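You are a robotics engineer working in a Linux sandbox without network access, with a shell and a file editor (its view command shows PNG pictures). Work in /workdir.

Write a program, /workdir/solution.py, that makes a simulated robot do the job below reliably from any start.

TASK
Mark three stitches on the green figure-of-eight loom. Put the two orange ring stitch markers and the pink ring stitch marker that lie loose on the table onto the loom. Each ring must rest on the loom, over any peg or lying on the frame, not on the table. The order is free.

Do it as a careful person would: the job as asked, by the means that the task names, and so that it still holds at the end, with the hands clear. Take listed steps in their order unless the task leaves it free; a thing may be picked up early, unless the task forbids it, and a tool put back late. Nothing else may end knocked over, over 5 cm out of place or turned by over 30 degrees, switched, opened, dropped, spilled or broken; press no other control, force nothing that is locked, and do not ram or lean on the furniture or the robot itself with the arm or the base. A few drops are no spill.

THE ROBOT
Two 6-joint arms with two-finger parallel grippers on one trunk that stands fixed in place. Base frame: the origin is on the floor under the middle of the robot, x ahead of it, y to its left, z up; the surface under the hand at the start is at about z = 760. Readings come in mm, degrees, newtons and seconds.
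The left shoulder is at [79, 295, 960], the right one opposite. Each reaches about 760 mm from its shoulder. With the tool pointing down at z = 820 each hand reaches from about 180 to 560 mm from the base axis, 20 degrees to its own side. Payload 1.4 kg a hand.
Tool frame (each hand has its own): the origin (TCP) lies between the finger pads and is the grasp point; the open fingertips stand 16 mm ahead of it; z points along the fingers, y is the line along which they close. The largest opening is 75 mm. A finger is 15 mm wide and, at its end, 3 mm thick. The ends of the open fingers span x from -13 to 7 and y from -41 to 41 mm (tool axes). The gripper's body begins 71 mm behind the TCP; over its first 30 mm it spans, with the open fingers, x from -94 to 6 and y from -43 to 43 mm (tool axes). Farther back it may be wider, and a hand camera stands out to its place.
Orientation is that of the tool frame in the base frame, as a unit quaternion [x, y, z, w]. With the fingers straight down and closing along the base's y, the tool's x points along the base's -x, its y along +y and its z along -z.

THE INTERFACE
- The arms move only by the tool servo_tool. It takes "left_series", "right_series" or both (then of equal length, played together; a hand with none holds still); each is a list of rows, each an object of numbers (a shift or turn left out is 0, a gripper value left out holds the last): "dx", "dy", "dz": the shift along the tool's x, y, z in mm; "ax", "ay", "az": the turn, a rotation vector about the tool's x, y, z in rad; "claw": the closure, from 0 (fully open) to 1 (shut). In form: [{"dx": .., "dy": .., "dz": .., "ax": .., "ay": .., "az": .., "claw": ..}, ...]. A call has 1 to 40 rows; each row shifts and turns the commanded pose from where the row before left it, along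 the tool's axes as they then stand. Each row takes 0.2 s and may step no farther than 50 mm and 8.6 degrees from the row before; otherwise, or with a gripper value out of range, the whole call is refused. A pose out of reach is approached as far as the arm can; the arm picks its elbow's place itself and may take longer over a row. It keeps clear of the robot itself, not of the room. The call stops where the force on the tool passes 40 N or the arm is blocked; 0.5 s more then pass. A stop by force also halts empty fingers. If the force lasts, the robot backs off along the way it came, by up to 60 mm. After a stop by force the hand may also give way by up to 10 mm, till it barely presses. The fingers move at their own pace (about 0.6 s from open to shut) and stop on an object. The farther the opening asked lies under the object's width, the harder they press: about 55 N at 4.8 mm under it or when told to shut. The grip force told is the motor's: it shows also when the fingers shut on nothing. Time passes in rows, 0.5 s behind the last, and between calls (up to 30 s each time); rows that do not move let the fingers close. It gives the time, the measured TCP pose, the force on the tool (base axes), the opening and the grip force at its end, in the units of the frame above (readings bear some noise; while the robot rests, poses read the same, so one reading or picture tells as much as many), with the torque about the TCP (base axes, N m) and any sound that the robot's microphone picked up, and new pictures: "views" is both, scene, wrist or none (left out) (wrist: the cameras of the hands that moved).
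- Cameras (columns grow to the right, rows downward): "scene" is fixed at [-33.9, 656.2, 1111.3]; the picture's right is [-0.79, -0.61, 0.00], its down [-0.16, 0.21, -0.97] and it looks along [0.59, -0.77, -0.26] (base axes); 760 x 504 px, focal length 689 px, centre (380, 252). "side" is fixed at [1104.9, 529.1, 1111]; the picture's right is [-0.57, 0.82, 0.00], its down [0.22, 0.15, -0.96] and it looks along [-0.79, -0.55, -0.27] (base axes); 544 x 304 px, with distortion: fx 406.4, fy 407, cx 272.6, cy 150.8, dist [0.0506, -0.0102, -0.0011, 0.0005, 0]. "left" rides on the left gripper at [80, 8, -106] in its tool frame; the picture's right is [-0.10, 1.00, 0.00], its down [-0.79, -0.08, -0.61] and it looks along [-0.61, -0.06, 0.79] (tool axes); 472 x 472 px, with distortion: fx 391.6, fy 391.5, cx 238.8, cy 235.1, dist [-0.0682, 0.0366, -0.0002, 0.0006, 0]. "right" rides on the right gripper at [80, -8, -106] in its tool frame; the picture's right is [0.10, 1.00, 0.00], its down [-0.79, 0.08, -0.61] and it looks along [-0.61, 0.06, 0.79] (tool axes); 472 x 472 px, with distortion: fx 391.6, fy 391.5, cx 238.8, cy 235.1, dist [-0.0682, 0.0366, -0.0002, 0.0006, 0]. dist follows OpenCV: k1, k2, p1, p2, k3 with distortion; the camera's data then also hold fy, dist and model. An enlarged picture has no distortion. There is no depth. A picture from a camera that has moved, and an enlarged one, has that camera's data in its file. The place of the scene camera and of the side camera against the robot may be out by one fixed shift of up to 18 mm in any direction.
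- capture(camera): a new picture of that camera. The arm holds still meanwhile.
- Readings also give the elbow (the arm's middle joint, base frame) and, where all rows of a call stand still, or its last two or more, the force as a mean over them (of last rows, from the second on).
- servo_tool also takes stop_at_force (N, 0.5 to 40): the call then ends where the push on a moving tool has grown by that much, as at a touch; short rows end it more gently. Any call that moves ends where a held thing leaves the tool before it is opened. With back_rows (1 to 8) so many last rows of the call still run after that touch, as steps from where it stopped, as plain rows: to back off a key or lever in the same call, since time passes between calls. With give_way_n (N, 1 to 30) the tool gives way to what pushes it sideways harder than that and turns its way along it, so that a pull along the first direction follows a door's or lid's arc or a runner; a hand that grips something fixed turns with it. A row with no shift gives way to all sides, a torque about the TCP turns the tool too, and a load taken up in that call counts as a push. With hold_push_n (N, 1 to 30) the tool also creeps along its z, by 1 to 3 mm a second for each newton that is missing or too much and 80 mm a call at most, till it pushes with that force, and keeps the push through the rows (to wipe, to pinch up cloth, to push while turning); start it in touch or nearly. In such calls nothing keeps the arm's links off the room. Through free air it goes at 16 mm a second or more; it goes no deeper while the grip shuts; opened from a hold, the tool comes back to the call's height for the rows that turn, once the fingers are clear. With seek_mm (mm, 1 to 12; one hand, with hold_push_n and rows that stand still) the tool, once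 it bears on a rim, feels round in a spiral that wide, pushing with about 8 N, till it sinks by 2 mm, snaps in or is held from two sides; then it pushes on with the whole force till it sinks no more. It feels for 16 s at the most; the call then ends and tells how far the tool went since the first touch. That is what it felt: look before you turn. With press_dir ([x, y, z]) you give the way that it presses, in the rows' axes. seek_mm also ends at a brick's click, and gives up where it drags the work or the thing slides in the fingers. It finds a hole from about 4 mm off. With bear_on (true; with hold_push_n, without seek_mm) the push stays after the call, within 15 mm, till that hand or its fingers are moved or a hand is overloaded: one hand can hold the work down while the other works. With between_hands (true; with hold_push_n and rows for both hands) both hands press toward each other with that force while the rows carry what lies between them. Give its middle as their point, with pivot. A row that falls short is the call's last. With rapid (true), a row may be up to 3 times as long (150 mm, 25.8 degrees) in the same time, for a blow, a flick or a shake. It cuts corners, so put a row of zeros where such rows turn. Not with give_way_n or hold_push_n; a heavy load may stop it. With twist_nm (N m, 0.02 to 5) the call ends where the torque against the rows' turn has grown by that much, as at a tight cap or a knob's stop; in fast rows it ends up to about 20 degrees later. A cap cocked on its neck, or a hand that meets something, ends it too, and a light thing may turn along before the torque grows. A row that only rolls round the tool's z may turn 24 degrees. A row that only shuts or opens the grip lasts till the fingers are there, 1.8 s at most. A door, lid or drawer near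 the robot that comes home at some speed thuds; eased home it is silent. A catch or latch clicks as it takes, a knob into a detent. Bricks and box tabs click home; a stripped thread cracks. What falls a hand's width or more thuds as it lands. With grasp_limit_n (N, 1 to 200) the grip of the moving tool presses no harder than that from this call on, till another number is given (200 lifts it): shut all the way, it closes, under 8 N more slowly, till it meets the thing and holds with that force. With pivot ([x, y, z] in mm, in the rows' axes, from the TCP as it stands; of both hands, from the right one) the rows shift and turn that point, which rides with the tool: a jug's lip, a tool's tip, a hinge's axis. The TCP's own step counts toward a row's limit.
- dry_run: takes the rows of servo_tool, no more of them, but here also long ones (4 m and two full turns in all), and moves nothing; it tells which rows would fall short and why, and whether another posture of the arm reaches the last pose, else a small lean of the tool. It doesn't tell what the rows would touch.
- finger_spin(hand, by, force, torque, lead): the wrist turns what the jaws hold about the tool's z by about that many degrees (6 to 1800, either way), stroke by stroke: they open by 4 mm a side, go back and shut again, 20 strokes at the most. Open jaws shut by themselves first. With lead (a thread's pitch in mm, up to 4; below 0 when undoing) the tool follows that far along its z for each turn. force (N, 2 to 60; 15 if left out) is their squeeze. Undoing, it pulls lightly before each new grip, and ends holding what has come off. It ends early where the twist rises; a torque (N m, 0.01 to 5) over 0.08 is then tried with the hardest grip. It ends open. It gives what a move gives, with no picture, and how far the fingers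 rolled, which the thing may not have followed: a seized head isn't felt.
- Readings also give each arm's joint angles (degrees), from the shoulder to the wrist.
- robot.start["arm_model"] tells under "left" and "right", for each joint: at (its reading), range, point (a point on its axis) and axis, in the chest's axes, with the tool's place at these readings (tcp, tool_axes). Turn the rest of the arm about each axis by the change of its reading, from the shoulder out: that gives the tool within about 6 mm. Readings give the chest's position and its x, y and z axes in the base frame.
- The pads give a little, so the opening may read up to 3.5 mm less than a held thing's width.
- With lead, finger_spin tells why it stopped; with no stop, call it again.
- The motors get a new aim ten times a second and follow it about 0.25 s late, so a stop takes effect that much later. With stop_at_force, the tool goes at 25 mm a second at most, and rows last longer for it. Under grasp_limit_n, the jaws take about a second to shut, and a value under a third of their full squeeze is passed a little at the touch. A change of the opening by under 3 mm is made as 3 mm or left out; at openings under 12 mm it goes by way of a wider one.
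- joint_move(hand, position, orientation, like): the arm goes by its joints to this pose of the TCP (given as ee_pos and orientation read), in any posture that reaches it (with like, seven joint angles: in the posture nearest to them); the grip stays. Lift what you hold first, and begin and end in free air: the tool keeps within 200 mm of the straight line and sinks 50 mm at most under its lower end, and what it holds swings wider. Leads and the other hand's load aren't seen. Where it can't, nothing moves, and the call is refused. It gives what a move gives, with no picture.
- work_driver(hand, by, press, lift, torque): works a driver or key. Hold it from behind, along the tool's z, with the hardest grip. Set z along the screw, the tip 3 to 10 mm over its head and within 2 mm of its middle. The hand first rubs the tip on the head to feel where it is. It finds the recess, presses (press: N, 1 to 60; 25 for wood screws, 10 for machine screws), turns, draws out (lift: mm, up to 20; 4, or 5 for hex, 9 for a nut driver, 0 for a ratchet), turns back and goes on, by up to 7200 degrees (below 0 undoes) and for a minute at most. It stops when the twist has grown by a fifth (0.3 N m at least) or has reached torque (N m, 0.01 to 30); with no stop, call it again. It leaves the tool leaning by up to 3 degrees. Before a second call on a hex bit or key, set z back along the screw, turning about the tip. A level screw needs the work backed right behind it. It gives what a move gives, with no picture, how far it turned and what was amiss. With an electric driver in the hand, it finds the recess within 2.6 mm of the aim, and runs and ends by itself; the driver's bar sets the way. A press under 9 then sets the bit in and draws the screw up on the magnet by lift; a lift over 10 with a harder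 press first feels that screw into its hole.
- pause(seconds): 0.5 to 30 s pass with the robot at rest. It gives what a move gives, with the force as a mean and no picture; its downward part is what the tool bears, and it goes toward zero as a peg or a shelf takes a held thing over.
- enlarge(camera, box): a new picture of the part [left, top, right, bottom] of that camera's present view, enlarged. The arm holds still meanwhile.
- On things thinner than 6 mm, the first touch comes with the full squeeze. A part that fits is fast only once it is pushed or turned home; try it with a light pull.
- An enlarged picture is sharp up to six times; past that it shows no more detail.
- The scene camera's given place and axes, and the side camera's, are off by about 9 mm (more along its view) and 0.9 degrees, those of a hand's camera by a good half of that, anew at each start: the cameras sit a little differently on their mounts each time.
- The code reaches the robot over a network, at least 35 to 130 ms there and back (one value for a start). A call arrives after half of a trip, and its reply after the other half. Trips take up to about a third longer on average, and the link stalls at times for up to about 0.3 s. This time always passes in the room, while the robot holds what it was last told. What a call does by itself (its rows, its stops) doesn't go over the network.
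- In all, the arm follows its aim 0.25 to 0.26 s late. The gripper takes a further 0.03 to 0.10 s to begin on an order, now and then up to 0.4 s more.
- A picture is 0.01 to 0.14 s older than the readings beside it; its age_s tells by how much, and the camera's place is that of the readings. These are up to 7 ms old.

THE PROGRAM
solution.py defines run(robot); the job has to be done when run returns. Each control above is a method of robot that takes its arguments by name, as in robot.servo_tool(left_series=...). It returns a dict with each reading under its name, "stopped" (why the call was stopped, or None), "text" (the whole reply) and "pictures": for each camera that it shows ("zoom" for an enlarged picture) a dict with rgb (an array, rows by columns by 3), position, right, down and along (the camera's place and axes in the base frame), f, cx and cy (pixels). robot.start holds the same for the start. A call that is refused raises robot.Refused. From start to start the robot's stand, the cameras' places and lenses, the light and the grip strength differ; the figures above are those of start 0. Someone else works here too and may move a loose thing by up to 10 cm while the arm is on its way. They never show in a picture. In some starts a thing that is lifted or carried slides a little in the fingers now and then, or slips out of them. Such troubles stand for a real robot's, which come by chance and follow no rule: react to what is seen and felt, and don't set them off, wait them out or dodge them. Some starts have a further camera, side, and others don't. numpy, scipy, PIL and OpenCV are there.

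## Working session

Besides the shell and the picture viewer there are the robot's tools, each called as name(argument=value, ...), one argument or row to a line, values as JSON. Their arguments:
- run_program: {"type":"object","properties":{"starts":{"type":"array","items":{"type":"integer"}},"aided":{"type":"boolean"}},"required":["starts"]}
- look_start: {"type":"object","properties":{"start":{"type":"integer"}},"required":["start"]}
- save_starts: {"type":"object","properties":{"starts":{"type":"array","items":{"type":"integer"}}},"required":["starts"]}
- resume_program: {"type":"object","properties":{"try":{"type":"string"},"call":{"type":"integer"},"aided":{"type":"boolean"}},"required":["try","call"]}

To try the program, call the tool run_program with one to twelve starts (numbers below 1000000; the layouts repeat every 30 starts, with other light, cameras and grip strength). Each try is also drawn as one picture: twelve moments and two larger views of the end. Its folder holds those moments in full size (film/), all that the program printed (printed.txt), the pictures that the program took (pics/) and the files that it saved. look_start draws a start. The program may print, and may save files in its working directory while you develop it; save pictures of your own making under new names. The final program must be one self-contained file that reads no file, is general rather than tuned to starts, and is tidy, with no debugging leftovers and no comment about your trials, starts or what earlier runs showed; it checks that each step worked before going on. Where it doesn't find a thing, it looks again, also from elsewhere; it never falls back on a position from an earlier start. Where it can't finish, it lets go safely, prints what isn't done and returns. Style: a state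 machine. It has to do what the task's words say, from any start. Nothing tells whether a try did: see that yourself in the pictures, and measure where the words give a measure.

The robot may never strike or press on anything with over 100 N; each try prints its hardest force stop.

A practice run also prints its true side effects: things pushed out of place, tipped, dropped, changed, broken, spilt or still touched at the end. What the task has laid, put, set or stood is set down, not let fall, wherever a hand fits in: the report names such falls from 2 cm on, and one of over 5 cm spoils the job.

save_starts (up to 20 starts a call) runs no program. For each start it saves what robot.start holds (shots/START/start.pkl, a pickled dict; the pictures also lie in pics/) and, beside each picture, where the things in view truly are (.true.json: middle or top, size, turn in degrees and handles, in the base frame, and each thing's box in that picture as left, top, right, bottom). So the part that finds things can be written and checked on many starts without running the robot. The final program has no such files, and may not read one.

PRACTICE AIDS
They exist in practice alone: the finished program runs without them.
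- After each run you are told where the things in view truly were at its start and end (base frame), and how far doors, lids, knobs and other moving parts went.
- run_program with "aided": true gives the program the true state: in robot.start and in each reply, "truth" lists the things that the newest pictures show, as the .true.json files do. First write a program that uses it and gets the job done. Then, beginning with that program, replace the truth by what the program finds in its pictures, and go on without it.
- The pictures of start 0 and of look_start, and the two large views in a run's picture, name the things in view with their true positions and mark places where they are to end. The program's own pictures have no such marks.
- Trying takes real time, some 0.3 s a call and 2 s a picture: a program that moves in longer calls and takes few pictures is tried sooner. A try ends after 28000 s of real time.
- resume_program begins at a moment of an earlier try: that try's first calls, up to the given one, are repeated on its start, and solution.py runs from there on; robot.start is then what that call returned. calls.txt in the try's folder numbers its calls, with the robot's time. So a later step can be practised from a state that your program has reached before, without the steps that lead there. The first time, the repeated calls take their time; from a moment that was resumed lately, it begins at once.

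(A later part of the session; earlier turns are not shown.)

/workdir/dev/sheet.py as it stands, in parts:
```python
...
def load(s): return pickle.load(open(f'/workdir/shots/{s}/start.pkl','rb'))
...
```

```bash
cd /workdir && cat > dev/lib1.py <<'E'
import pickle
import cv2
import numpy as np
from scipy.spatial.transform import Rotation as Rot
np.set_printoptions(precision=2,suppress=True,linewidth=200)

def turn(v): return Rot.from_rotvec(v).as_matrix()
def turn_of(R): return Rot.from_matrix(R).as_rotvec()
def down(yaw): return turn([0,0,yaw])@np.diag([-1.,1,-1])

class Chain:
    def __init__(s,start,side):
        m=start['arm_model'][side]
        s.idx=[i for i,a in enumerate(m['axis']) if np.linalg.norm(a)>0.5]
        C=np.array(start['chest axes']).T; o=np.array(start['chest position'])
        s.q0=np.radians(np.array(m['at'])[s.idx])
        s.pt=np.array(m['point'])[s.idx]@C.T+o
        ax=np.array(m['axis'])[s.idx]@C.T; s.ax=ax/np.linalg.norm(ax,axis=1)[:,None]
        s.p0=C@np.array(m['tcp'])+o
        s.R0=Rot.from_matrix(C@np.array(m['tool_axes']).T).as_matrix()
        s.rng=np.radians(np.array(m['range'])[s.idx])
    def fk(s,q):
        R=np.eye(3);t=np.zeros(3);A=[];P=[]
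        Qs=Rot.from_rotvec(s.ax*(q-s.q0)[:,None]).as_matrix()
        for a,p,Q in zip(s.ax,s.pt,Qs):
            A.append(R@a);P.append(R@p+t)
            t=t+R@(p-Q@p);R=R@Q
        p=R@s.p0+t;A=np.array(A);P=np.array(P)
        return p,R@s.R0,np.vstack([np.cross(A,p-P).T,A.T])
    def ik(s,p,R,q):
        q=q.copy()
        for _ in range(40):
            p1,R1,J=s.fk(q)
            dq=np.linalg.solve(J,np.r_[p-p1,turn_of(R@R1.T)]);q+=dq*min(1,0.3/max(abs(dq).max(),1e-9))
            if abs(dq).max()<1e-6:break
        return q

class Arm:
    def __init__(s,robot,side):
        s.r=robot;s.h=side;s.K=Chain(robot.start,side);s.read(robot.start)
        s.aim=s.q.copy();s.log=[];s.mv=[]
        s.hi=np.radians([.22,.55,.3,.25,.2,.25]);s.lo=-np.radians([.22,.85,.3,.25,.2,.25])
    def read(s,rep):
        s.last=rep
        q=np.radians(np.array(rep[s.h+'_joint angles'])[s.K.idx])
        p,R,J=s.K.fk(q)
        q=q+np.linalg.pinv(J[:3])@(np.array(rep[s.h+'_ee_pos'])-p)
        s.q=q;s.p,s.R,s.J=s.K.fk(q)
    def send(s,aims,claw=None,hold=0,**kw):
        rows=[];p0,R0,_=s.K.fk(s.aim);q0=s.q.copy();a0=s.aim.copy()
        for a in aims:
            p,R,_=s.K.fk(a)
            row=dict(zip(('dx','dy','dz','ax','ay','az'),map(float,np.r_[R0.T@(p-p0),turn_of(R0.T@R)])))
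            if claw is not None: row['claw']=claw
            rows.append(row);p0,R0=p,R
        rows+=[{'dx':0.0}]*hold
        s.read(s.r.servo_tool(**{s.h+'_series':rows},**kw));s.aim=aims[-1].copy()
        s.mv.append(dict(q0=q0,a0=a0,q=s.q.copy(),aim=s.aim.copy(),n=len(aims),rep={k:v for k,v in s.last.items() if k.startswith(s.h) or k in('t','stopped')}))
    def go(s,p,R,claw=None,step=25,hold=1,tol=np.radians(0.04),**kw):
        p=np.array(p,float);rv=turn_of(R@s.R.T)
        n=int(max(1,np.ceil(np.linalg.norm(p-s.p)/step),np.ceil(np.linalg.norm(rv)/0.1)))
        q=s.q.copy();aims=[];aim=s.aim.copy()
        for i in range(1,n+1):
            q1=s.K.ik(s.p+(p-s.p)*i/n,turn(rv*i/n)@s.R,q);d=q1-q
            aim=np.where(d>tol,q1+s.hi,np.where(d<-tol,q1+s.lo,np.clip(aim+d,q1+s.lo,q1+s.hi)))
            aims.append(aim);q=q1
        s.send(aims,claw,hold,**kw)
        s.want=(p,R)
    def show(s,tag=''):
        l=s.last;p,R=s.want
        print(tag,'t',l['t'],'p',s.p,'err',s.p-p,'rot',np.degrees(turn_of(s.R@R.T)),'slack',np.degrees(s.aim-s.q),'F',l[s.h+'_force'],'gap',l[s.h+'_finger_gap'],l[s.h+'_grasp_force'],l['stopped'])
    def keep(s,name,rep):
        pic=rep['pictures'].get('zoom') or rep['pictures'][s.h]
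        s.log.append(dict(name=name,pic=pic,p=s.p.copy(),R=s.R.copy(),q=s.q.copy(),gap=s.last[s.h+'_finger_gap'],truth=rep.get('truth')));return pic
    def cap(s,name): return s.keep(name,s.r.capture(camera=s.h))
    def zoom(s,name,u,half):
        u=np.clip(np.round(u),half,472-half).astype(int)
        return s.keep(name,s.r.enlarge(camera=s.h,box=[int(u[0]-half),int(u[1]-half),int(u[0]+half),int(u[1]+half)]))
    def save(s): pickle.dump((s.log,s.mv,s.r.start),open('log.pkl','wb'))

def project(pic,P):
    d=np.asarray(P,float)-pic['position']
    x=d@pic['right']/(d@pic['along']);y=d@pic['down']/(d@pic['along'])
    if 'dist' in pic:
        k1,k2,p1,p2,k3=pic['dist'];r=x*x+y*y;g=1+r*(k1+r*(k2+r*k3))
        x,y=x*g+2*p1*x*y+p2*(r+2*x*x),y*g+p1*(r+2*y*y)+2*p2*x*y
    return np.stack([pic['cx']+pic['f']*x,pic['cy']+pic.get('fy',pic['f'])*y],-1)

def red_blobs(pic):
    a=cv2.GaussianBlur(pic['rgb'].astype(np.float32),(0,0),1)
    m=((a[...,0]-a[...,1])/(a[...,0]+a[...,1]+20)>0.1).astype(np.uint8)
    n,l,st,c=cv2.connectedComponentsWithStats(m)
    return [(st[i,:2]+st[i,2:4]/2) for i in range(1,n) if 25<st[i,4]<1500 and 0.5<st[i,2]/st[i,3]<2]
E
cat dev/lib1.py - > solution.py <<'E'
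def run(robot):
    a=Arm(robot,'left');b=Arm(robot,'right')
    b.go([270,-380,980],down(-0.3));b.show('park')
    rings=[np.array(t['centre']) for t in robot.start['truth'] if t['name'].startswith('ring') and t['centre'][1]>-100]
    rings.sort(key=lambda c:-c[0])
    c=rings[1]
    R=down(np.radians(45))
    a.go([c[0]+10,c[1]+10,880],R);a.show()
    for gap in (75,45,20):
        a.go(a.p,a.R,claw=1-gap/75,hold=4)
        pic=a.cap('gap')
        for sg in (-1,1):
            a.zoom('tip',project(pic,a.p+a.R@[6,sg*gap/2,16]),40)
    def rings_zoom(tag):
        pic=a.cap(tag)
        for u in red_blobs(pic)[:3]: a.zoom('ring',u,40)
    rings_zoom('high')
    for z in (830,800,786):
        a.go([c[0],c[1],z],R,claw=0.65);a.show();rings_zoom('h%d'%z)
    rng=np.random.default_rng(1)
    for i in range(14):
        t=np.array([c[0],c[1],795])+rng.normal(size=3)*2
        for k in range(3):
            a.go(t,R);a.show('r%d'%k)
        a.zoom('track',[235,160],60)
    a.go([c[0],c[1],830],R)
    for d in ([3,-65],[-12,-80],[-27,-98]):
        for z in (840,826):
            a.go([c[0]+d[0],c[1]+d[1],z],R,claw=0.8);a.show()
            pic=a.cap('pegs');a.zoom('pegz',[235,170],60)
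    a.save()
E
```

```text
(no output)
```

run_program(
  starts=[1],
  aided=true,
)

```text
start 1: the program ran to its end; ended at 69 s after 108 calls; force stops 0; side effects: none; picture: runs/006_start1/film.png
truly, at the start (base frame, mm): ring stitch marker middle [421.0, 46.0, 761.0], turned -135.0 degrees; serpentine knitting loom middle [491.0, -64.0, 777.0], turned -155.0 degrees; ring stitch marker middle [357.0, -18.0, 761.0], turned -135.0 degrees; ring stitch marker middle [389.0, 14.0, 761.0], turned -135.0 degrees; coil stitch marker middle [392.0, -51.0, 772.0], turned -155.0 degrees
truly, at the end (base frame, mm): ring stitch marker middle [421.0, 46.0, 761.0], turned -135.0 degrees; serpentine knitting loom middle [491.0, -64.0, 777.0], turned -155.0 degrees; ring stitch marker middle [357.0, -18.0, 761.0], turned -135.0 degrees; ring stitch marker middle [389.0, 14.0, 761.0], turned -135.0 degrees; coil stitch marker middle [392.0, -51.0, 772.0], turned -155.0 degrees; ring stitch marker middle [325.0, -375.0, 761.0], turned -135.0 degrees; coil stitch marker middle [369.0, -345.0, 761.0], turned -135.0 degrees; oval stitch marker middle [369.0, -345.0, 761.0], turned -138.0 degrees; knitted swatch middle [305.0, -535.0, 765.0], its own corners [[298.0, -394.0, 765.0], [168.0, -528.0, 765.0], [309.0, -666.0, 765.0], [439.0, -533.0, 765.0]], 100% lying open; spot key middle [521.0, -561.0, 773.0], slid to -0.0 (shut 0.0, open 1.0); lamp key middle [541.0, -552.0, 773.0], slid to -0.0 (shut 0.0, open 1.0); lamp remote middle [545.0, -549.0, 766.0], turned -154.0 degrees; yarn scale middle [152.0, -696.0, 769.0], turned -135.0 degrees
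truly, parts that move: spot key slides from 0 (shut) to 1 (open) mm: -0 at the start, -0 to -0 on the way, -0 at the end; lamp key slides from 0 (shut) to 1 (open) mm: -0 at the start, -0 to -0 on the way, -0 at the end
 0.62  0.86] rot [-0.07 -0.05  0.15] slack [-0.12  0.9  -0.74  0.42  0.22 -0.37] F [-6.1, 3.2, 0.8] gap 26.0 0.2 None
r0 t 51.9 p [391.8  17.6 794.6] err [-1.29  2.31 -1.73] rot [0.34 0.48 0.23] slack [-0.07 -1.01  0.14 -0.02  0.19 -0.33] F [4.3, -2.8, -1.1] gap 26.0 0.0 None
r1 t 52.9 p [392.8  14.8 796.4] err [-0.29 -0.49  0.07] rot [-0.08 -0.11 -0.1 ] slack [ 0.15 -0.75 -0.47 -0.05  0.2  -0.22] F [2.6, -1.2, -1.7] gap 26.0 0.1 None
r2 t 54.0 p [393.   16.5 796.7] err [-0.09  1.21  0.37] rot [ 0.11  0.17 -0.  ] slack [-0.1   0.56 -0.24 -0.03  0.2  -0.09] F [-2.2, 0.6, 0.4] gap 26.0 0.1 None
r0 t 55.1 p [387.1  11.6 794.9] err [-0.87  0.9  -0.43] rot [ 0.06  0.22 -0.15] slack [ 0.28 -0.85  0.18 -0.34  0.28  0.46] F [4.9, -2.6, -0.2] gap 26.0 0.1 None
r1 t 56.1 p [388.1  11.1 795.3] err [ 0.13  0.4  -0.03] rot [ 0.01 -0.01  0.15] slack [ 0.27 -0.8  -0.4  -0.2   0.18  0.15] F [0.5, 0.6, -1.0] gap 26.0 0.1 None
r2 t 57.1 p [386.5  11.8 794.5] err [-1.47  1.1  -0.83] rot [ 0.16  0.37 -0.16] slack [ 0.25  0.47 -0.39  0.03  0.27 -0.06] F [-2.3, 1.9, 1.2] gap 26.0 0.1 None
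r0 t 58.2 p [391.8  10.9 794.2] err [ 2.58 -0.65  0.57] rot [-0.34 -0.48  0.01] slack [-0.09  0.61 -0.26  0.23  0.2   0.05] F [-0.5, -1.4, 1.1] gap 26.0 0.1 None
r1 t 59.2 p [386.7  12.3 791.9] err [-2.52  0.75 -1.73] rot [ 0.1   0.32 -0.08] slack [ 0.15  0.6  -0.26  0.44  0.3   0.26] F [1.2, -0.4, 0.5] gap 26.0 0.0 None
r2 t 60.2 p [387.3  13.6 791.9] err [-1.92  2.05 -1.73] rot [0.16 0.4  0.1 ] slack [-0.11  0.6  -0.85  0.34  0.3   0.26] F [-2.4, 1.7, 0.0] gap 26.0 0.0 None
 t 62.9 p [390.4 -51.5 840.4] err [-1.6 -0.5  0.4] rot [ 0.16  0.02 -0.16] slack [ 0.01  0.65 -0.37  0.1   0.09  0.2 ] F [-6.2, 6.4, 0.3] gap 15.0 0.0 None
 t 64.0 p [393.1 -51.7 827.7] err [ 1.1 -0.7  1.7] rot [-0.19 -0.24 -0.04] slack [-0.2   0.63  0.54 -0.27 -0.22 -0.19] F [0.3, -0.7, 1.6] gap 15.0 0.1 None
 t 65.3 p [375.4 -64.8 835.4] err [-1.6  1.2 -4.6] rot [0.37 0.65 0.06] slack [ 0.25 -1.38 -0.42  0.17 -0.02  0.23] F [-0.9, 0.0, -1.4] gap 15.0 0.1 None
 t 66.5 p [377.1 -66.7 825.2] err [ 0.1 -0.7 -0.8] rot [ 0.02 -0.14 -0.05] slack [ 0.13  0.44  0.33 -0.09  0.08  0.19] F [1.0, -1.3, 1.4] gap 15.0 0.0 None
 t 67.9 p [360.5 -83.1 837.3] err [-1.5  0.9 -2.7] rot [ 0.11  0.22 -0.26] slack [ 0.19 -0.81 -1.01  0.68 -0.11  0.48] F [-0.1, 0.6, -1.9] gap 15.0 0.1 None
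 t 69.0 p [362.2 -84.4 826.3] err [ 0.2 -0.4  0.3] rot [-0.08 -0.35 -0.01] slack [ 0.11  0.82 -0.11  0.19  0.    0.17] F [-6.6, 7.3, 0.9] gap 15.0 0.1 None
```

```bash
cd /workdir && cat > dev/an3.py <<'E'
import sys;sys.path.insert(0,'/workdir/dev')
from lib1 import *
log,mv,st=pickle.load(open('/workdir/runs/006_start1/log.pkl','rb'))
K=Chain(st,'left')
T=[];S=[]
for m in mv:
    p,R,J=K.fk(m['q']);W=np.r_[np.array(m['rep']['left_force'])/1000,m['rep']['left_wrist_torque']]
    T.append(J.T@W);S.append(np.degrees(m['aim']-m['q']))
T=np.array(T);S=np.array(S)
for j in range(6):
    k=np.polyfit(S[:,j],T[:,j],1);print(j,k,np.corrcoef(S[:,j],T[:,j])[0,1].round(2),np.std(T[:,j]-np.polyval(k,S[:,j])).round(2))
for j in (1,2,3):
  print('joint',j)
  for m,t in list(zip(mv,T))[7:31]:
    d=lambda x:np.degrees(x[j])
    print('slack0 %5.2f  push %5.2f  moved %5.2f  slack %5.2f tau %5.2f'%(d(m['a0']-m['q0']),d(m['aim']-m['q0']),d(m['q']-m['q0']),d(m['aim']-m['q']),t[j]))
E
python3 dev/an3.py
```

```text
0 [-1.12  0.17] -0.6 0.25
1 [0.02 0.15] 0.03 0.58
2 [-1.89 -0.04] -0.68 0.85
3 [1.42 0.25] 0.46 0.8
4 [-0.01 -0.02] -0.01 0.12
5 [ 0.07 -0.07] 0.1 0.17
joint 1
slack0  0.79  push -1.67  moved -0.48  slack -1.18 tau  0.93
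slack0 -1.18  push -1.18  moved  0.03  slack -1.21 tau  0.91
slack0 -1.21  push -1.21  moved -0.08  slack -1.13 tau -0.20
slack0 -1.13  push -1.74  moved -0.80  slack -0.94 tau -0.37
slack0 -0.94  push -0.94  moved -0.18  slack -0.76 tau -0.84
slack0 -0.76  push  0.64  moved  0.08  slack  0.56 tau  0.27
slack0  0.56  push  0.92  moved  0.38  slack  0.53 tau -0.14
slack0  0.53  push  0.52  moved  0.01  slack  0.51 tau -0.59
slack0  0.51  push  0.48  moved -0.03  slack  0.51 tau  1.20
slack0  0.51  push  0.94  moved  0.04  slack  0.90 tau  1.04
slack0  0.90  push  0.90  moved  0.00  slack  0.90 tau  0.82
slack0  0.90  push  0.90  moved  0.03  slack  0.87 tau  0.73
slack0  0.87  push  0.76  moved  0.10  slack  0.66 tau -0.17
slack0  0.66  push  0.66  moved -0.02  slack  0.68 tau -0.56
slack0  0.68  push  0.68  moved  0.13  slack  0.56 tau -0.69
slack0  0.56  push  0.93  moved  0.19  slack  0.74 tau  1.12
slack0  0.74  push  0.74  moved  0.24  slack  0.50 tau  0.16
slack0  0.50  push -0.90  moved -0.18  slack -0.72 tau -0.01
slack0 -0.72  push -1.18  moved -0.42  slack -0.77 tau -0.04
slack0 -0.77  push  0.63  moved  0.11  slack  0.52 tau  0.17
slack0  0.52  push  0.49  moved  0.05  slack  0.44 tau -0.17
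slack0  0.44  push -1.33  moved -0.14  slack -1.19 tau  0.04
slack0 -1.19  push -1.19  moved -0.30  slack -0.90 tau -0.10
slack0 -0.90  push -0.90  moved  0.01  slack -0.91 tau  0.25
joint 2
slack0  0.07  push -1.01  moved -0.34  slack -0.67 tau  0.35
slack0 -0.67  push -0.67  moved -0.63  slack -0.04 tau  1.17
slack0 -0.04  push  0.56  moved  0.07  slack  0.49 tau -1.14
slack0  0.49  push  1.56  moved  1.21  slack  0.34 tau -1.35
slack0  0.34  push  0.34  moved  0.44  slack -0.10 tau -1.70
slack0 -0.10  push -0.70  moved -0.22  slack -0.47 tau  1.03
slack0 -0.47  push -1.09  moved -1.00  slack -0.09 tau  0.73
slack0 -0.09  push  0.51  moved  0.51  slack -0.01 tau -0.21
slack0 -0.01  push -0.61  moved  0.01  slack -0.62 tau  2.07
slack0 -0.62  push -1.42  moved -0.37  slack -1.05 tau  1.88
slack0 -1.05  push -1.05  moved -0.01  slack -1.05 tau  1.69
slack0 -1.05  push -1.05  moved -0.05  slack -1.00 tau  1.58
slack0 -1.00  push -0.28  moved -0.09  slack -0.19 tau  0.15
slack0 -0.19  push  0.41  moved  0.13  slack  0.28 tau -0.53
slack0  0.28  push  0.26  moved  0.02  slack  0.24 tau -0.52
slack0  0.24  push -1.12  moved -0.56  slack -0.56 tau  2.19
slack0 -0.56  push -0.56  moved -0.46  slack -0.10 tau  1.62
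slack0 -0.10  push  0.50  moved  0.55  slack -0.05 tau -1.19
slack0 -0.05  push  0.66  moved  0.61  slack  0.05 tau -1.38
slack0  0.05  push -0.55  moved -0.18  slack -0.38 tau  0.63
slack0 -0.38  push -0.38  moved -0.14  slack -0.24 tau -0.02
slack0 -0.24  push  0.59  moved  0.02  slack  0.57 tau -1.24
slack0  0.57  push  0.57  moved  0.39  slack  0.18 tau -0.72
slack0  0.18  push -0.42  moved -0.03  slack -0.39 tau -0.03
joint 3
slack0 -0.19  push  1.85  moved  1.85  slack  0.01 tau -0.16
slack0  0.01  push -0.49  moved  0.01  slack -0.50 tau  0.61
slack0 -0.50  push -0.50  moved -0.24  slack -0.27 tau -0.97
slack0 -0.27  push -0.72  moved -0.39  slack -0.33 tau -1.04
slack0 -0.33  push -0.33  moved -0.27  slack -0.06 tau -1.13
slack0 -0.06  push  0.44  moved  0.49  slack -0.05 tau  0.82
slack0 -0.05  push -0.08  moved  0.11  slack -0.19 tau  0.80
slack0 -0.19  push -0.40  moved -0.39  slack -0.00 tau  0.11
slack0 -0.00  push  0.50  moved  0.18  slack  0.32 tau  1.28
slack0  0.32  push  0.74  moved  0.06  slack  0.67 tau  1.22
slack0  0.67  push  0.67  moved -0.01  slack  0.68 tau  1.15
slack0  0.68  push  0.68  moved  0.03  slack  0.65 tau  1.08
slack0  0.65  push -0.46  moved -0.29  slack -0.17 tau  0.24
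slack0 -0.17  push  0.33  moved  0.34  slack -0.01 tau -0.21
slack0 -0.01  push -0.51  moved -0.29  slack -0.21 tau -0.11
slack0 -0.21  push  0.70  moved  0.54  slack  0.16 tau  1.46
slack0  0.16  push -0.34  moved -0.28  slack -0.06 tau  1.49
slack0 -0.06  push  0.44  moved  0.19  slack  0.25 tau -1.12
slack0  0.25  push -0.49  moved -0.38  slack -0.11 tau -1.28
slack0 -0.11  push  0.39  moved  0.46  slack -0.07 tau  0.53
slack0 -0.07  push -0.57  moved -0.51  slack -0.07 tau  0.10
slack0 -0.07  push  0.60  moved  0.64  slack -0.04 tau -1.21
slack0 -0.04  push -0.54  moved -0.31  slack -0.23 tau -0.63
slack0 -0.23  push -0.21  moved -0.13  slack -0.08 tau -0.14
```

```bash
cd /workdir && cat dev/lib1.py - > solution.py <<'E'
def run(robot):
    a=Arm(robot,'left');b=Arm(robot,'right')
    b.go([270,-380,980],down(-0.3))
    R=down(np.radians(45))
    a.go([389,14,880],R);a.go([389,14,800],R,claw=0.65);a.show()
    def sh(tag):
        l=a.last;W=np.r_[np.array(l['left_force'])/1000,l['left_wrist_torque']]
        print(tag,'%.1f'%l['t'],l['left_ee_pos'],'sl',np.degrees(a.aim-a.q),'F',l['left_force'],'M',l['left_wrist_torque'])
    for i in range(8):
        a.read(robot.servo_tool(left_series=[{'dx':0.0}]));sh('zero')
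    for i in range(3):
        a.read(robot.pause(seconds=1));sh('pause')
    for i in range(5):
        a.read(robot.servo_tool(left_series=[{'dx':0.0}]*8));sh('zero8')
    print(a.last['text'][-400:])
    for i in range(6):
        a.read(robot.servo_tool(left_series=[{'dx':0.01*(-1)**i}]));sh('tiny')
    for i in range(6):
        a.read(robot.servo_tool(left_series=[{'dx':0.01*(-1)**i}]*8));sh('tiny8')
    p,R,_=a.K.fk(a.aim)
    for i in range(4):
        a.read(robot.joint_move(hand='left',position=p.tolist(),orientation=Rot.from_matrix(R).as_quat().tolist()));sh('jm')
E
```

```text
(no output)
```

run_program(
  starts=[1],
  aided=true,
)

```text
start 1: the program ran to its end; ended at 50 s after 35 calls; force stops 0; side effects: none; picture: runs/007_start1/film.png
truly, at the start (base frame, mm): ring stitch marker middle [421.0, 46.0, 761.0], turned -135.0 degrees; serpentine knitting loom middle [491.0, -64.0, 777.0], turned -155.0 degrees; ring stitch marker middle [357.0, -18.0, 761.0], turned -135.0 degrees; ring stitch marker middle [389.0, 14.0, 761.0], turned -135.0 degrees; coil stitch marker middle [392.0, -51.0, 772.0], turned -155.0 degrees
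truly, at the end (base frame, mm): ring stitch marker middle [421.0, 46.0, 761.0], turned -135.0 degrees; serpentine knitting loom middle [491.0, -64.0, 777.0], turned -155.0 degrees; ring stitch marker middle [357.0, -18.0, 761.0], turned -135.0 degrees; ring stitch marker middle [389.0, 14.0, 761.0], turned -135.0 degrees; ring stitch marker middle [325.0, -375.0, 761.0], turned -135.0 degrees; coil stitch marker middle [369.0, -345.0, 761.0], turned -135.0 degrees; oval stitch marker middle [369.0, -345.0, 761.0], turned -138.0 degrees; knitted swatch middle [305.0, -535.0, 765.0], its own corners [[298.0, -394.0, 765.0], [168.0, -528.0, 765.0], [309.0, -666.0, 765.0], [439.0, -533.0, 765.0]], 100% lying open; spot key middle [521.0, -561.0, 773.0], slid to -0.0 (shut 0.0, open 1.0); lamp key middle [541.0, -552.0, 773.0], slid to -0.0 (shut 0.0, open 1.0); lamp remote middle [545.0, -549.0, 766.0], turned -154.0 degrees; yarn scale middle [152.0, -696.0, 769.0], turned -135.0 degrees
truly, parts that move: spot key slides from 0 (shut) to 1 (open) mm: -0 at the start, -0 to -0 on the way, -0 at the end; lamp key slides from 0 (shut) to 1 (open) mm: -0 at the start, -0 to -0 on the way, -0 at the end
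6] sl [ 0.09  0.43  0.41 -0.48  0.19  0.22] F [0.0, 0.5, 1.4] M [-0.01, 0.01, 0.0]
zero8 27.0 [388.1, 13.9, 799.5] sl [ 0.09  0.42  0.41 -0.47  0.19  0.22] F [-0.8, 1.1, 1.7] M [0.04, 0.04, 0.0]
zero8 29.2 [388.0, 14.0, 799.4] sl [ 0.1   0.41  0.4  -0.48  0.18  0.22] F [-2.0, 1.8, 0.5] M [0.01, 0.04, 0.01]
, 1.7, -1.3]
right_mean force: [-1.38, 1.08, -0.39]
right_wrist_torque: [-0.05, -0.01, 0.0]
right_finger_gap: 75.0
right_grasp_force: 0.1
right_joint angles: [-20.5, -0.4, 0.0, 105.0, 75.7, 90.4, -3.2]
right_elbow: [77.2, -306.1, 1224.1]
left joints allow a turn about the tool's z of: [200.0, -30.0]
chest position: [-0.2, -0.0, 959.9]
chest axes: [[1.0, 0.0, 0.0], [0.0, 1.0, 0.0], [0.0, 0.0, 1.0]]
tiny 30.0 [388.0, 14.0, 799.4] sl [ 0.1   0.41  0.4  -0.48  0.18  0.22] F [-0.3, -0.4, 1.2] M [0.03, 0.05, 0.0]
tiny 30.8 [388.0, 14.0, 799.4] sl [ 0.1   0.41  0.4  -0.48  0.18  0.22] F [-1.4, 0.9, 0.6] M [0.04, 0.05, 0.01]
tiny 31.6 [388.0, 13.9, 799.5] sl [ 0.09  0.42  0.4  -0.48  0.19  0.22] F [-2.0, 2.0, 1.3] M [-0.02, 0.07, 0.0]
tiny 32.4 [388.0, 13.9, 799.5] sl [ 0.09  0.42  0.4  -0.48  0.19  0.22] F [-1.5, 0.8, 1.1] M [0.03, -0.02, 0.0]
tiny 33.2 [387.9, 13.9, 799.5] sl [ 0.08  0.43  0.39 -0.49  0.19  0.22] F [-1.4, 0.8, 1.3] M [0.05, 0.02, 0.01]
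tiny 34.0 [387.9, 13.9, 799.4] sl [ 0.08  0.41  0.39 -0.48  0.19  0.22] F [-0.8, 1.0, 1.5] M [0.02, 0.05, 0.0]
tiny8 36.2 [387.9, 13.9, 799.4] sl [ 0.08  0.41  0.39 -0.48  0.19  0.22] F [-1.1, 1.4, 1.3] M [0.01, 0.01, 0.01]
tiny8 38.4 [387.9, 14.0, 799.3] sl [ 0.09  0.4   0.39 -0.48  0.19  0.22] F [-0.7, 1.3, 2.2] M [0.06, 0.04, -0.03]
tiny8 40.5 [387.8, 14.0, 799.2] sl [ 0.08  0.38  0.4  -0.51  0.19  0.22] F [-0.9, 1.8, 0.8] M [-0.01, 0.02, 0.01]
tiny8 42.7 [387.8, 14.0, 799.1] sl [ 0.08  0.36  0.41 -0.5   0.19  0.22] F [-0.6, 0.3, 1.2] M [0.01, 0.02, 0.04]
tiny8 45.0 [387.8, 14.0, 799.0] sl [ 0.08  0.35  0.41 -0.49  0.19  0.22] F [-1.0, 0.9, 2.0] M [0.02, 0.04, 0.0]
tiny8 47.2 [387.8, 14.0, 798.7] sl [ 0.08  0.31  0.41 -0.47  0.19  0.22] F [-1.3, 1.2, 2.4] M [0.03, 0.04, 0.05]
jm 48.0 [387.8, 14.0, 798.7] sl [ 0.08  0.31  0.41 -0.47  0.19  0.22] F [-1.2, 0.2, 1.3] M [0.05, 0.03, 0.01]
jm 48.8 [387.8, 14.1, 798.7] sl [ 0.09  0.31  0.4  -0.47  0.19  0.22] F [-2.2, 1.0, 1.7] M [0.06, 0.02, 0.0]
jm 49.6 [387.8, 14.1, 798.7] sl [ 0.09  0.31  0.4  -0.47  0.19  0.22] F [-0.4, 0.9, 1.2] M [0.02, -0.02, -0.03]
jm 50.4 [387.8, 14.1, 798.6] sl [ 0.09  0.3   0.4  -0.47  0.18  0.22] F [-0.6, 0.7, 0.8] M [-0.01, 0.01, 0.0]
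```

```bash
cd /workdir && head -22 runs/007_start1/printed.txt | cut -c1-200
```

```text
 t 7.0 p [388.4  13.7 800.5] err [-0.6 -0.3  0.5] rot [ 0.09  0.1  -0.06] slack [ 0.09  0.53  0.46 -0.53  0.19  0.23] F [-1.2, 1.3, 0.9] gap 26.0 0.2 None
zero 7.8 [388.4, 13.7, 800.5] sl [ 0.09  0.53  0.46 -0.53  0.19  0.23] F [-0.6, 1.8, 2.3] M [0.03, 0.05, 0.01]
zero 8.6 [388.4, 13.7, 800.4] sl [ 0.09  0.52  0.46 -0.52  0.18  0.23] F [-1.6, 1.2, 1.5] M [0.05, 0.01, 0.03]
zero 9.4 [388.4, 13.7, 800.4] sl [ 0.09  0.54  0.42 -0.47  0.19  0.22] F [-1.9, 0.9, 1.3] M [0.03, 0.03, 0.02]
zero 10.2 [388.3, 13.7, 800.3] sl [ 0.09  0.53  0.41 -0.48  0.19  0.22] F [-1.2, 0.6, 1.4] M [0.06, 0.03, -0.01]
zero 11.0 [388.3, 13.7, 800.3] sl [ 0.09  0.53  0.41 -0.48  0.19  0.22] F [-0.8, 0.7, 1.0] M [0.03, 0.0, 0.0]
zero 11.8 [388.3, 13.8, 800.3] sl [ 0.1   0.53  0.4  -0.48  0.19  0.22] F [-1.5, 1.2, 0.1] M [-0.02, 0.01, 0.02]
zero 12.6 [388.3, 13.8, 800.2] sl [ 0.1   0.52  0.4  -0.48  0.18  0.22] F [-2.0, 1.9, 1.8] M [0.0, 0.06, 0.01]
zero 13.4 [388.3, 13.8, 800.2] sl [ 0.1   0.52  0.4  -0.48  0.18  0.22] F [-1.4, 1.0, 1.9] M [0.02, 0.02, 0.03]
pause 15.0 [388.2, 13.8, 800.1] sl [ 0.09  0.51  0.4  -0.48  0.19  0.22] F [-1.7, 1.2, 1.0] M [0.03, 0.01, 0.02]
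pause 16.6 [388.2, 13.8, 800.0] sl [ 0.09  0.5   0.4  -0.47  0.18  0.22] F [-2.4, 1.6, 1.6] M [0.05, 0.03, 0.01]
pause 18.2 [388.2, 13.8, 799.9] sl [ 0.09  0.48  0.4  -0.46  0.18  0.22] F [-1.4, 1.1, 1.2] M [0.01, 0.03, -0.02]
zero8 20.4 [388.2, 13.9, 799.8] sl [ 0.1   0.46  0.41 -0.49  0.19  0.22] F [-1.0, 1.2, 0.9] M [0.02, 0.04, -0.02]
zero8 22.6 [388.2, 13.9, 799.7] sl [ 0.1   0.44  0.42 -0.48  0.19  0.22] F [-1.0, 1.3, 2.6] M [0.02, 0.02, -0.03]
zero8 24.8 [388.1, 13.9, 799.6] sl [ 0.09  0.43  0.41 -0.48  0.19  0.22] F [0.0, 0.5, 1.4] M [-0.01, 0.01, 0.0]
zero8 27.0 [388.1, 13.9, 799.5] sl [ 0.09  0.42  0.41 -0.47  0.19  0.22] F [-0.8, 1.1, 1.7] M [0.04, 0.04, 0.0]
zero8 29.2 [388.0, 14.0, 799.4] sl [ 0.1   0.41  0.4  -0.48  0.18  0.22] F [-2.0, 1.8, 0.5] M [0.01, 0.04, 0.01]
, 1.7, -1.3]
right_mean force: [-1.38, 1.08, -0.39]
right_wrist_torque: [-0.05, -0.01, 0.0]
right_finger_gap: 75.0
right_grasp_force: 0.1
```

```bash
cd /workdir && cat > dev/an3.py <<'E'
import sys;sys.path.insert(0,'/workdir/dev')
from lib1 import *
log,mv,st=pickle.load(open('/workdir/runs/006_start1/log.pkl','rb'))
K=Chain(st,'left')
mv=mv[7:50]
S=np.array([np.degrees(m['aim']-m['q']) for m in mv]);D=np.array([np.degrees(m['q']-m['q0']) for m in mv])
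W=np.array([np.r_[m['rep']['left_force'],m['rep']['left_wrist_torque']] for m in mv])
for nm,X in (('slack',S),('sign',np.tanh(D/0.1)),('both',np.c_[S,np.tanh(D/0.1)])):
    A=np.c_[X,np.ones(len(S))];c=np.linalg.lstsq(A,W,rcond=None)[0];print(nm,W.std(0),(W-A@c).std(0))
# commanded step vs. what happened
for m in mv[:26]:
    print('daim',np.degrees(m['aim']-m['a0'])[1:4],'moved',np.degrees(m['q']-m['q0'])[1:4],'slack',np.degrees(m['aim']-m['q'])[1:4],'cart',K.fk(m['aim'])[0]-K.fk(m['a0'])[0],m['rep']['left_force'])
E
python3 dev/an3.py
```

```text
slack [3.07 2.12 1.16 0.02 0.03 0.03] [1.35 0.89 0.48 0.02 0.02 0.02]
sign [3.07 2.12 1.16 0.02 0.03 0.03] [1.93 1.38 0.62 0.02 0.03 0.02]
both [3.07 2.12 1.16 0.02 0.03 0.03] [1.16 0.82 0.41 0.02 0.02 0.02]
daim [-2.45 -1.09  2.04] moved [-0.48 -0.34  1.85] slack [-1.18 -0.67  0.01] cart [ 5.03 -1.31 22.15] [0.2, -0.7, -2.5]
daim [ 0.  -0.  -0.5] moved [ 0.03 -0.63  0.01] slack [-1.21 -0.04 -0.5 ] cart [-0.48 -3.77 -0.03] [-2.5, 1.1, -1.2]
daim [ 0.   0.6 -0. ] moved [-0.08  0.07 -0.24] slack [-1.13  0.49 -0.27] cart [-0.47  4.35 -2.38] [2.7, -3.2, -1.1]
daim [-0.61  1.07 -0.45] moved [-0.8   1.21 -0.39] slack [-0.94  0.34 -0.33] cart [-5.5  -2.37  0.2 ] [4.2, -1.9, -0.8]
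daim [ 0. -0.  0.] moved [-0.18  0.44 -0.27] slack [-0.76 -0.1  -0.06] cart [-0.27  0.27 -0.01] [4.4, -2.2, 0.2]
daim [ 1.4 -0.6  0.5] moved [ 0.08 -0.22  0.49] slack [ 0.56 -0.47 -0.05] cart [-1.72  1.15 -7.66] [-2.4, 2.5, 0.7]
daim [ 0.36 -0.62 -0.04] moved [ 0.38 -1.    0.11] slack [ 0.53 -0.09 -0.19] cart [ 4.72  1.16 -0.22] [-2.2, 2.1, 1.7]
daim [-0.02  0.6  -0.2 ] moved [ 0.01  0.51 -0.39] slack [ 0.51 -0.01 -0.  ] cart [-4.42 -0.93 -2.2 ] [-0.6, -0.2, 1.6]
daim [-0.03 -0.6   0.5 ] moved [-0.03  0.01  0.18] slack [ 0.51 -0.62  0.32] cart [3.24 1.84 2.56] [-4.6, 3.2, -0.8]
daim [ 0.43 -0.8   0.42] moved [ 0.04 -0.37  0.06] slack [ 0.9  -1.05  0.67] cart [-0.62 -3.57  0.04] [-3.7, 3.6, -0.5]
daim [ 0. -0.  0.] moved [ 0.   -0.01 -0.01] slack [ 0.9  -1.05  0.68] cart [ 0.01 -0.01 -0.  ] [-3.7, 3.3, -0.1]
daim [-0.  0.  0.] moved [ 0.03 -0.05  0.03] slack [ 0.87 -1.    0.65] cart [ 0.01 -0.01 -0.  ] [-3.9, 2.6, 0.0]
daim [-0.11  0.71 -1.11] moved [ 0.1  -0.09 -0.29] slack [ 0.66 -0.19 -0.17] cart [-0.12 -1.84 -2.13] [-0.3, 1.1, 0.8]
daim [0.  0.6 0.5] moved [-0.02  0.13  0.34] slack [ 0.68  0.28 -0.01] cart [-4.68  3.35 -2.2 ] [1.4, 0.5, 1.0]
daim [-0.   -0.02 -0.5 ] moved [ 0.13  0.02 -0.29] slack [ 0.56  0.24 -0.21] cart [ 1.81 -1.29 -0.02] [0.7, -0.2, 1.5]
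daim [ 0.38 -1.37  0.91] moved [ 0.19 -0.56  0.54] slack [ 0.74 -0.56  0.16] cart [5.75 2.37 2.66] [-5.8, 2.6, -0.3]
daim [ 0.  -0.  -0.5] moved [ 0.24 -0.46 -0.28] slack [ 0.5  -0.1  -0.06] cart [-0.22 -4.04 -0.07] [-4.4, 4.0, 2.1]
daim [-1.4  0.6  0.5] moved [-0.18  0.55  0.19] slack [-0.72 -0.05  0.25] cart [0.81 3.55 7.87] [3.4, -3.2, -1.8]
daim [-0.47  0.71 -0.74] moved [-0.42  0.61 -0.38] slack [-0.77  0.05 -0.11] cart [-3.28 -4.4   0.55] [4.1, -3.3, -2.0]
daim [ 1.4 -0.6  0.5] moved [ 0.11 -0.18  0.46] slack [ 0.52 -0.38 -0.07] cart [-2.05  1.4  -7.71] [-1.8, 0.9, 0.5]
daim [-0.03  0.   -0.5 ] moved [ 0.05 -0.14 -0.51] slack [ 0.44 -0.24 -0.07] cart [ 1.84 -1.18  0.12] [0.4, 0.9, 0.6]
daim [-1.77  0.83  0.67] moved [-0.14  0.02  0.64] slack [-1.19  0.57 -0.04] cart [1.43 6.96 9.59] [3.6, -3.2, -2.1]
daim [-0.   0.  -0.5] moved [-0.3   0.39 -0.31] slack [-0.9   0.18 -0.23] cart [-0.22 -4.05 -0.03] [1.9, -1.8, -0.8]
daim [ 0.   -0.6   0.02] moved [ 0.01 -0.03 -0.13] slack [-0.91 -0.39 -0.08] cart [5.08 0.57 2.38] [0.3, -0.8, -0.8]
daim [ 1.58  0.87 -0.46] moved [ 0.08  0.35 -0.44] slack [ 0.59  0.12 -0.1 ] cart [-13.19  -4.53 -14.81] [0.2, 0.3, 1.2]
daim [ 0.  -0.6  0.5] moved [-0.03  0.01  0.12] slack [ 0.62 -0.49  0.28] cart [ 1.26 -0.93  2.36] [-3.3, 1.5, 1.4]
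```

```bash
cd /workdir && cat > dev/showlog.py <<'E'
import sys,pickle,cv2,numpy as np
run,cols,size=sys.argv[1],int(sys.argv[2]),int(sys.argv[3])
log=pickle.load(open(f'/workdir/runs/{run}/log.pkl','rb'))[0]
if len(sys.argv)==4: print([(i,l['name']) for i,l in enumerate(log)]);sys.exit()
ims=[]
for i in sys.argv[4:]:
    l=log[int(i)];a=cv2.resize(l['pic']['rgb'][:,:,::-1],(size,size),interpolation=cv2.INTER_AREA).copy()
    cv2.putText(a,f"{i} {l['name']}",(3,12),0,0.4,(0,255,255),1);ims.append(a)
while len(ims)%cols: ims.append(np.zeros_like(ims[0]))
cv2.imwrite('/workdir/view/a.png',np.vstack([np.hstack(ims[i:i+cols]) for i in range(0,len(ims),cols)]))
E
python3 dev/showlog.py 006_start1 1 1; python3 dev/showlog.py 006_start1 4 360 0 1 2 8 21 22 25 38 39 40 45 46
```

```text
[(0, 'gap'), (1, 'tip'), (2, 'tip'), (3, 'gap'), (4, 'tip'), (5, 'tip'), (6, 'gap'), (7, 'tip'), (8, 'tip'), (9, 'high'), (10, 'ring'), (11, 'ring'), (12, 'ring'), (13, 'h830'), (14, 'ring'), (15, 'ring'), (16, 'ring'), (17, 'h800'), (18, 'ring'), (19, 'ring'), (20, 'ring'), (21, 'h786'), (22, 'ring'), (23, 'ring'), (24, 'ring'), (25, 'track'), (26, 'track'), (27, 'track'), (28, 'track'), (29, 'track'), (30, 'track'), (31, 'track'), (32, 'track'), (33, 'track'), (34, 'track'), (35, 'track'), (36, 'track'), (37, 'track'), (38, 'track'), (39, 'pegs'), (40, 'pegz'), (41, 'pegs'), (42, 'pegz'), (43, 'pegs'), (44, 'pegz'), (45, 'pegs'), (46, 'pegz'), (47, 'pegs'), (48, 'pegz'), (49, 'pegs'), (50, 'pegz')]
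```

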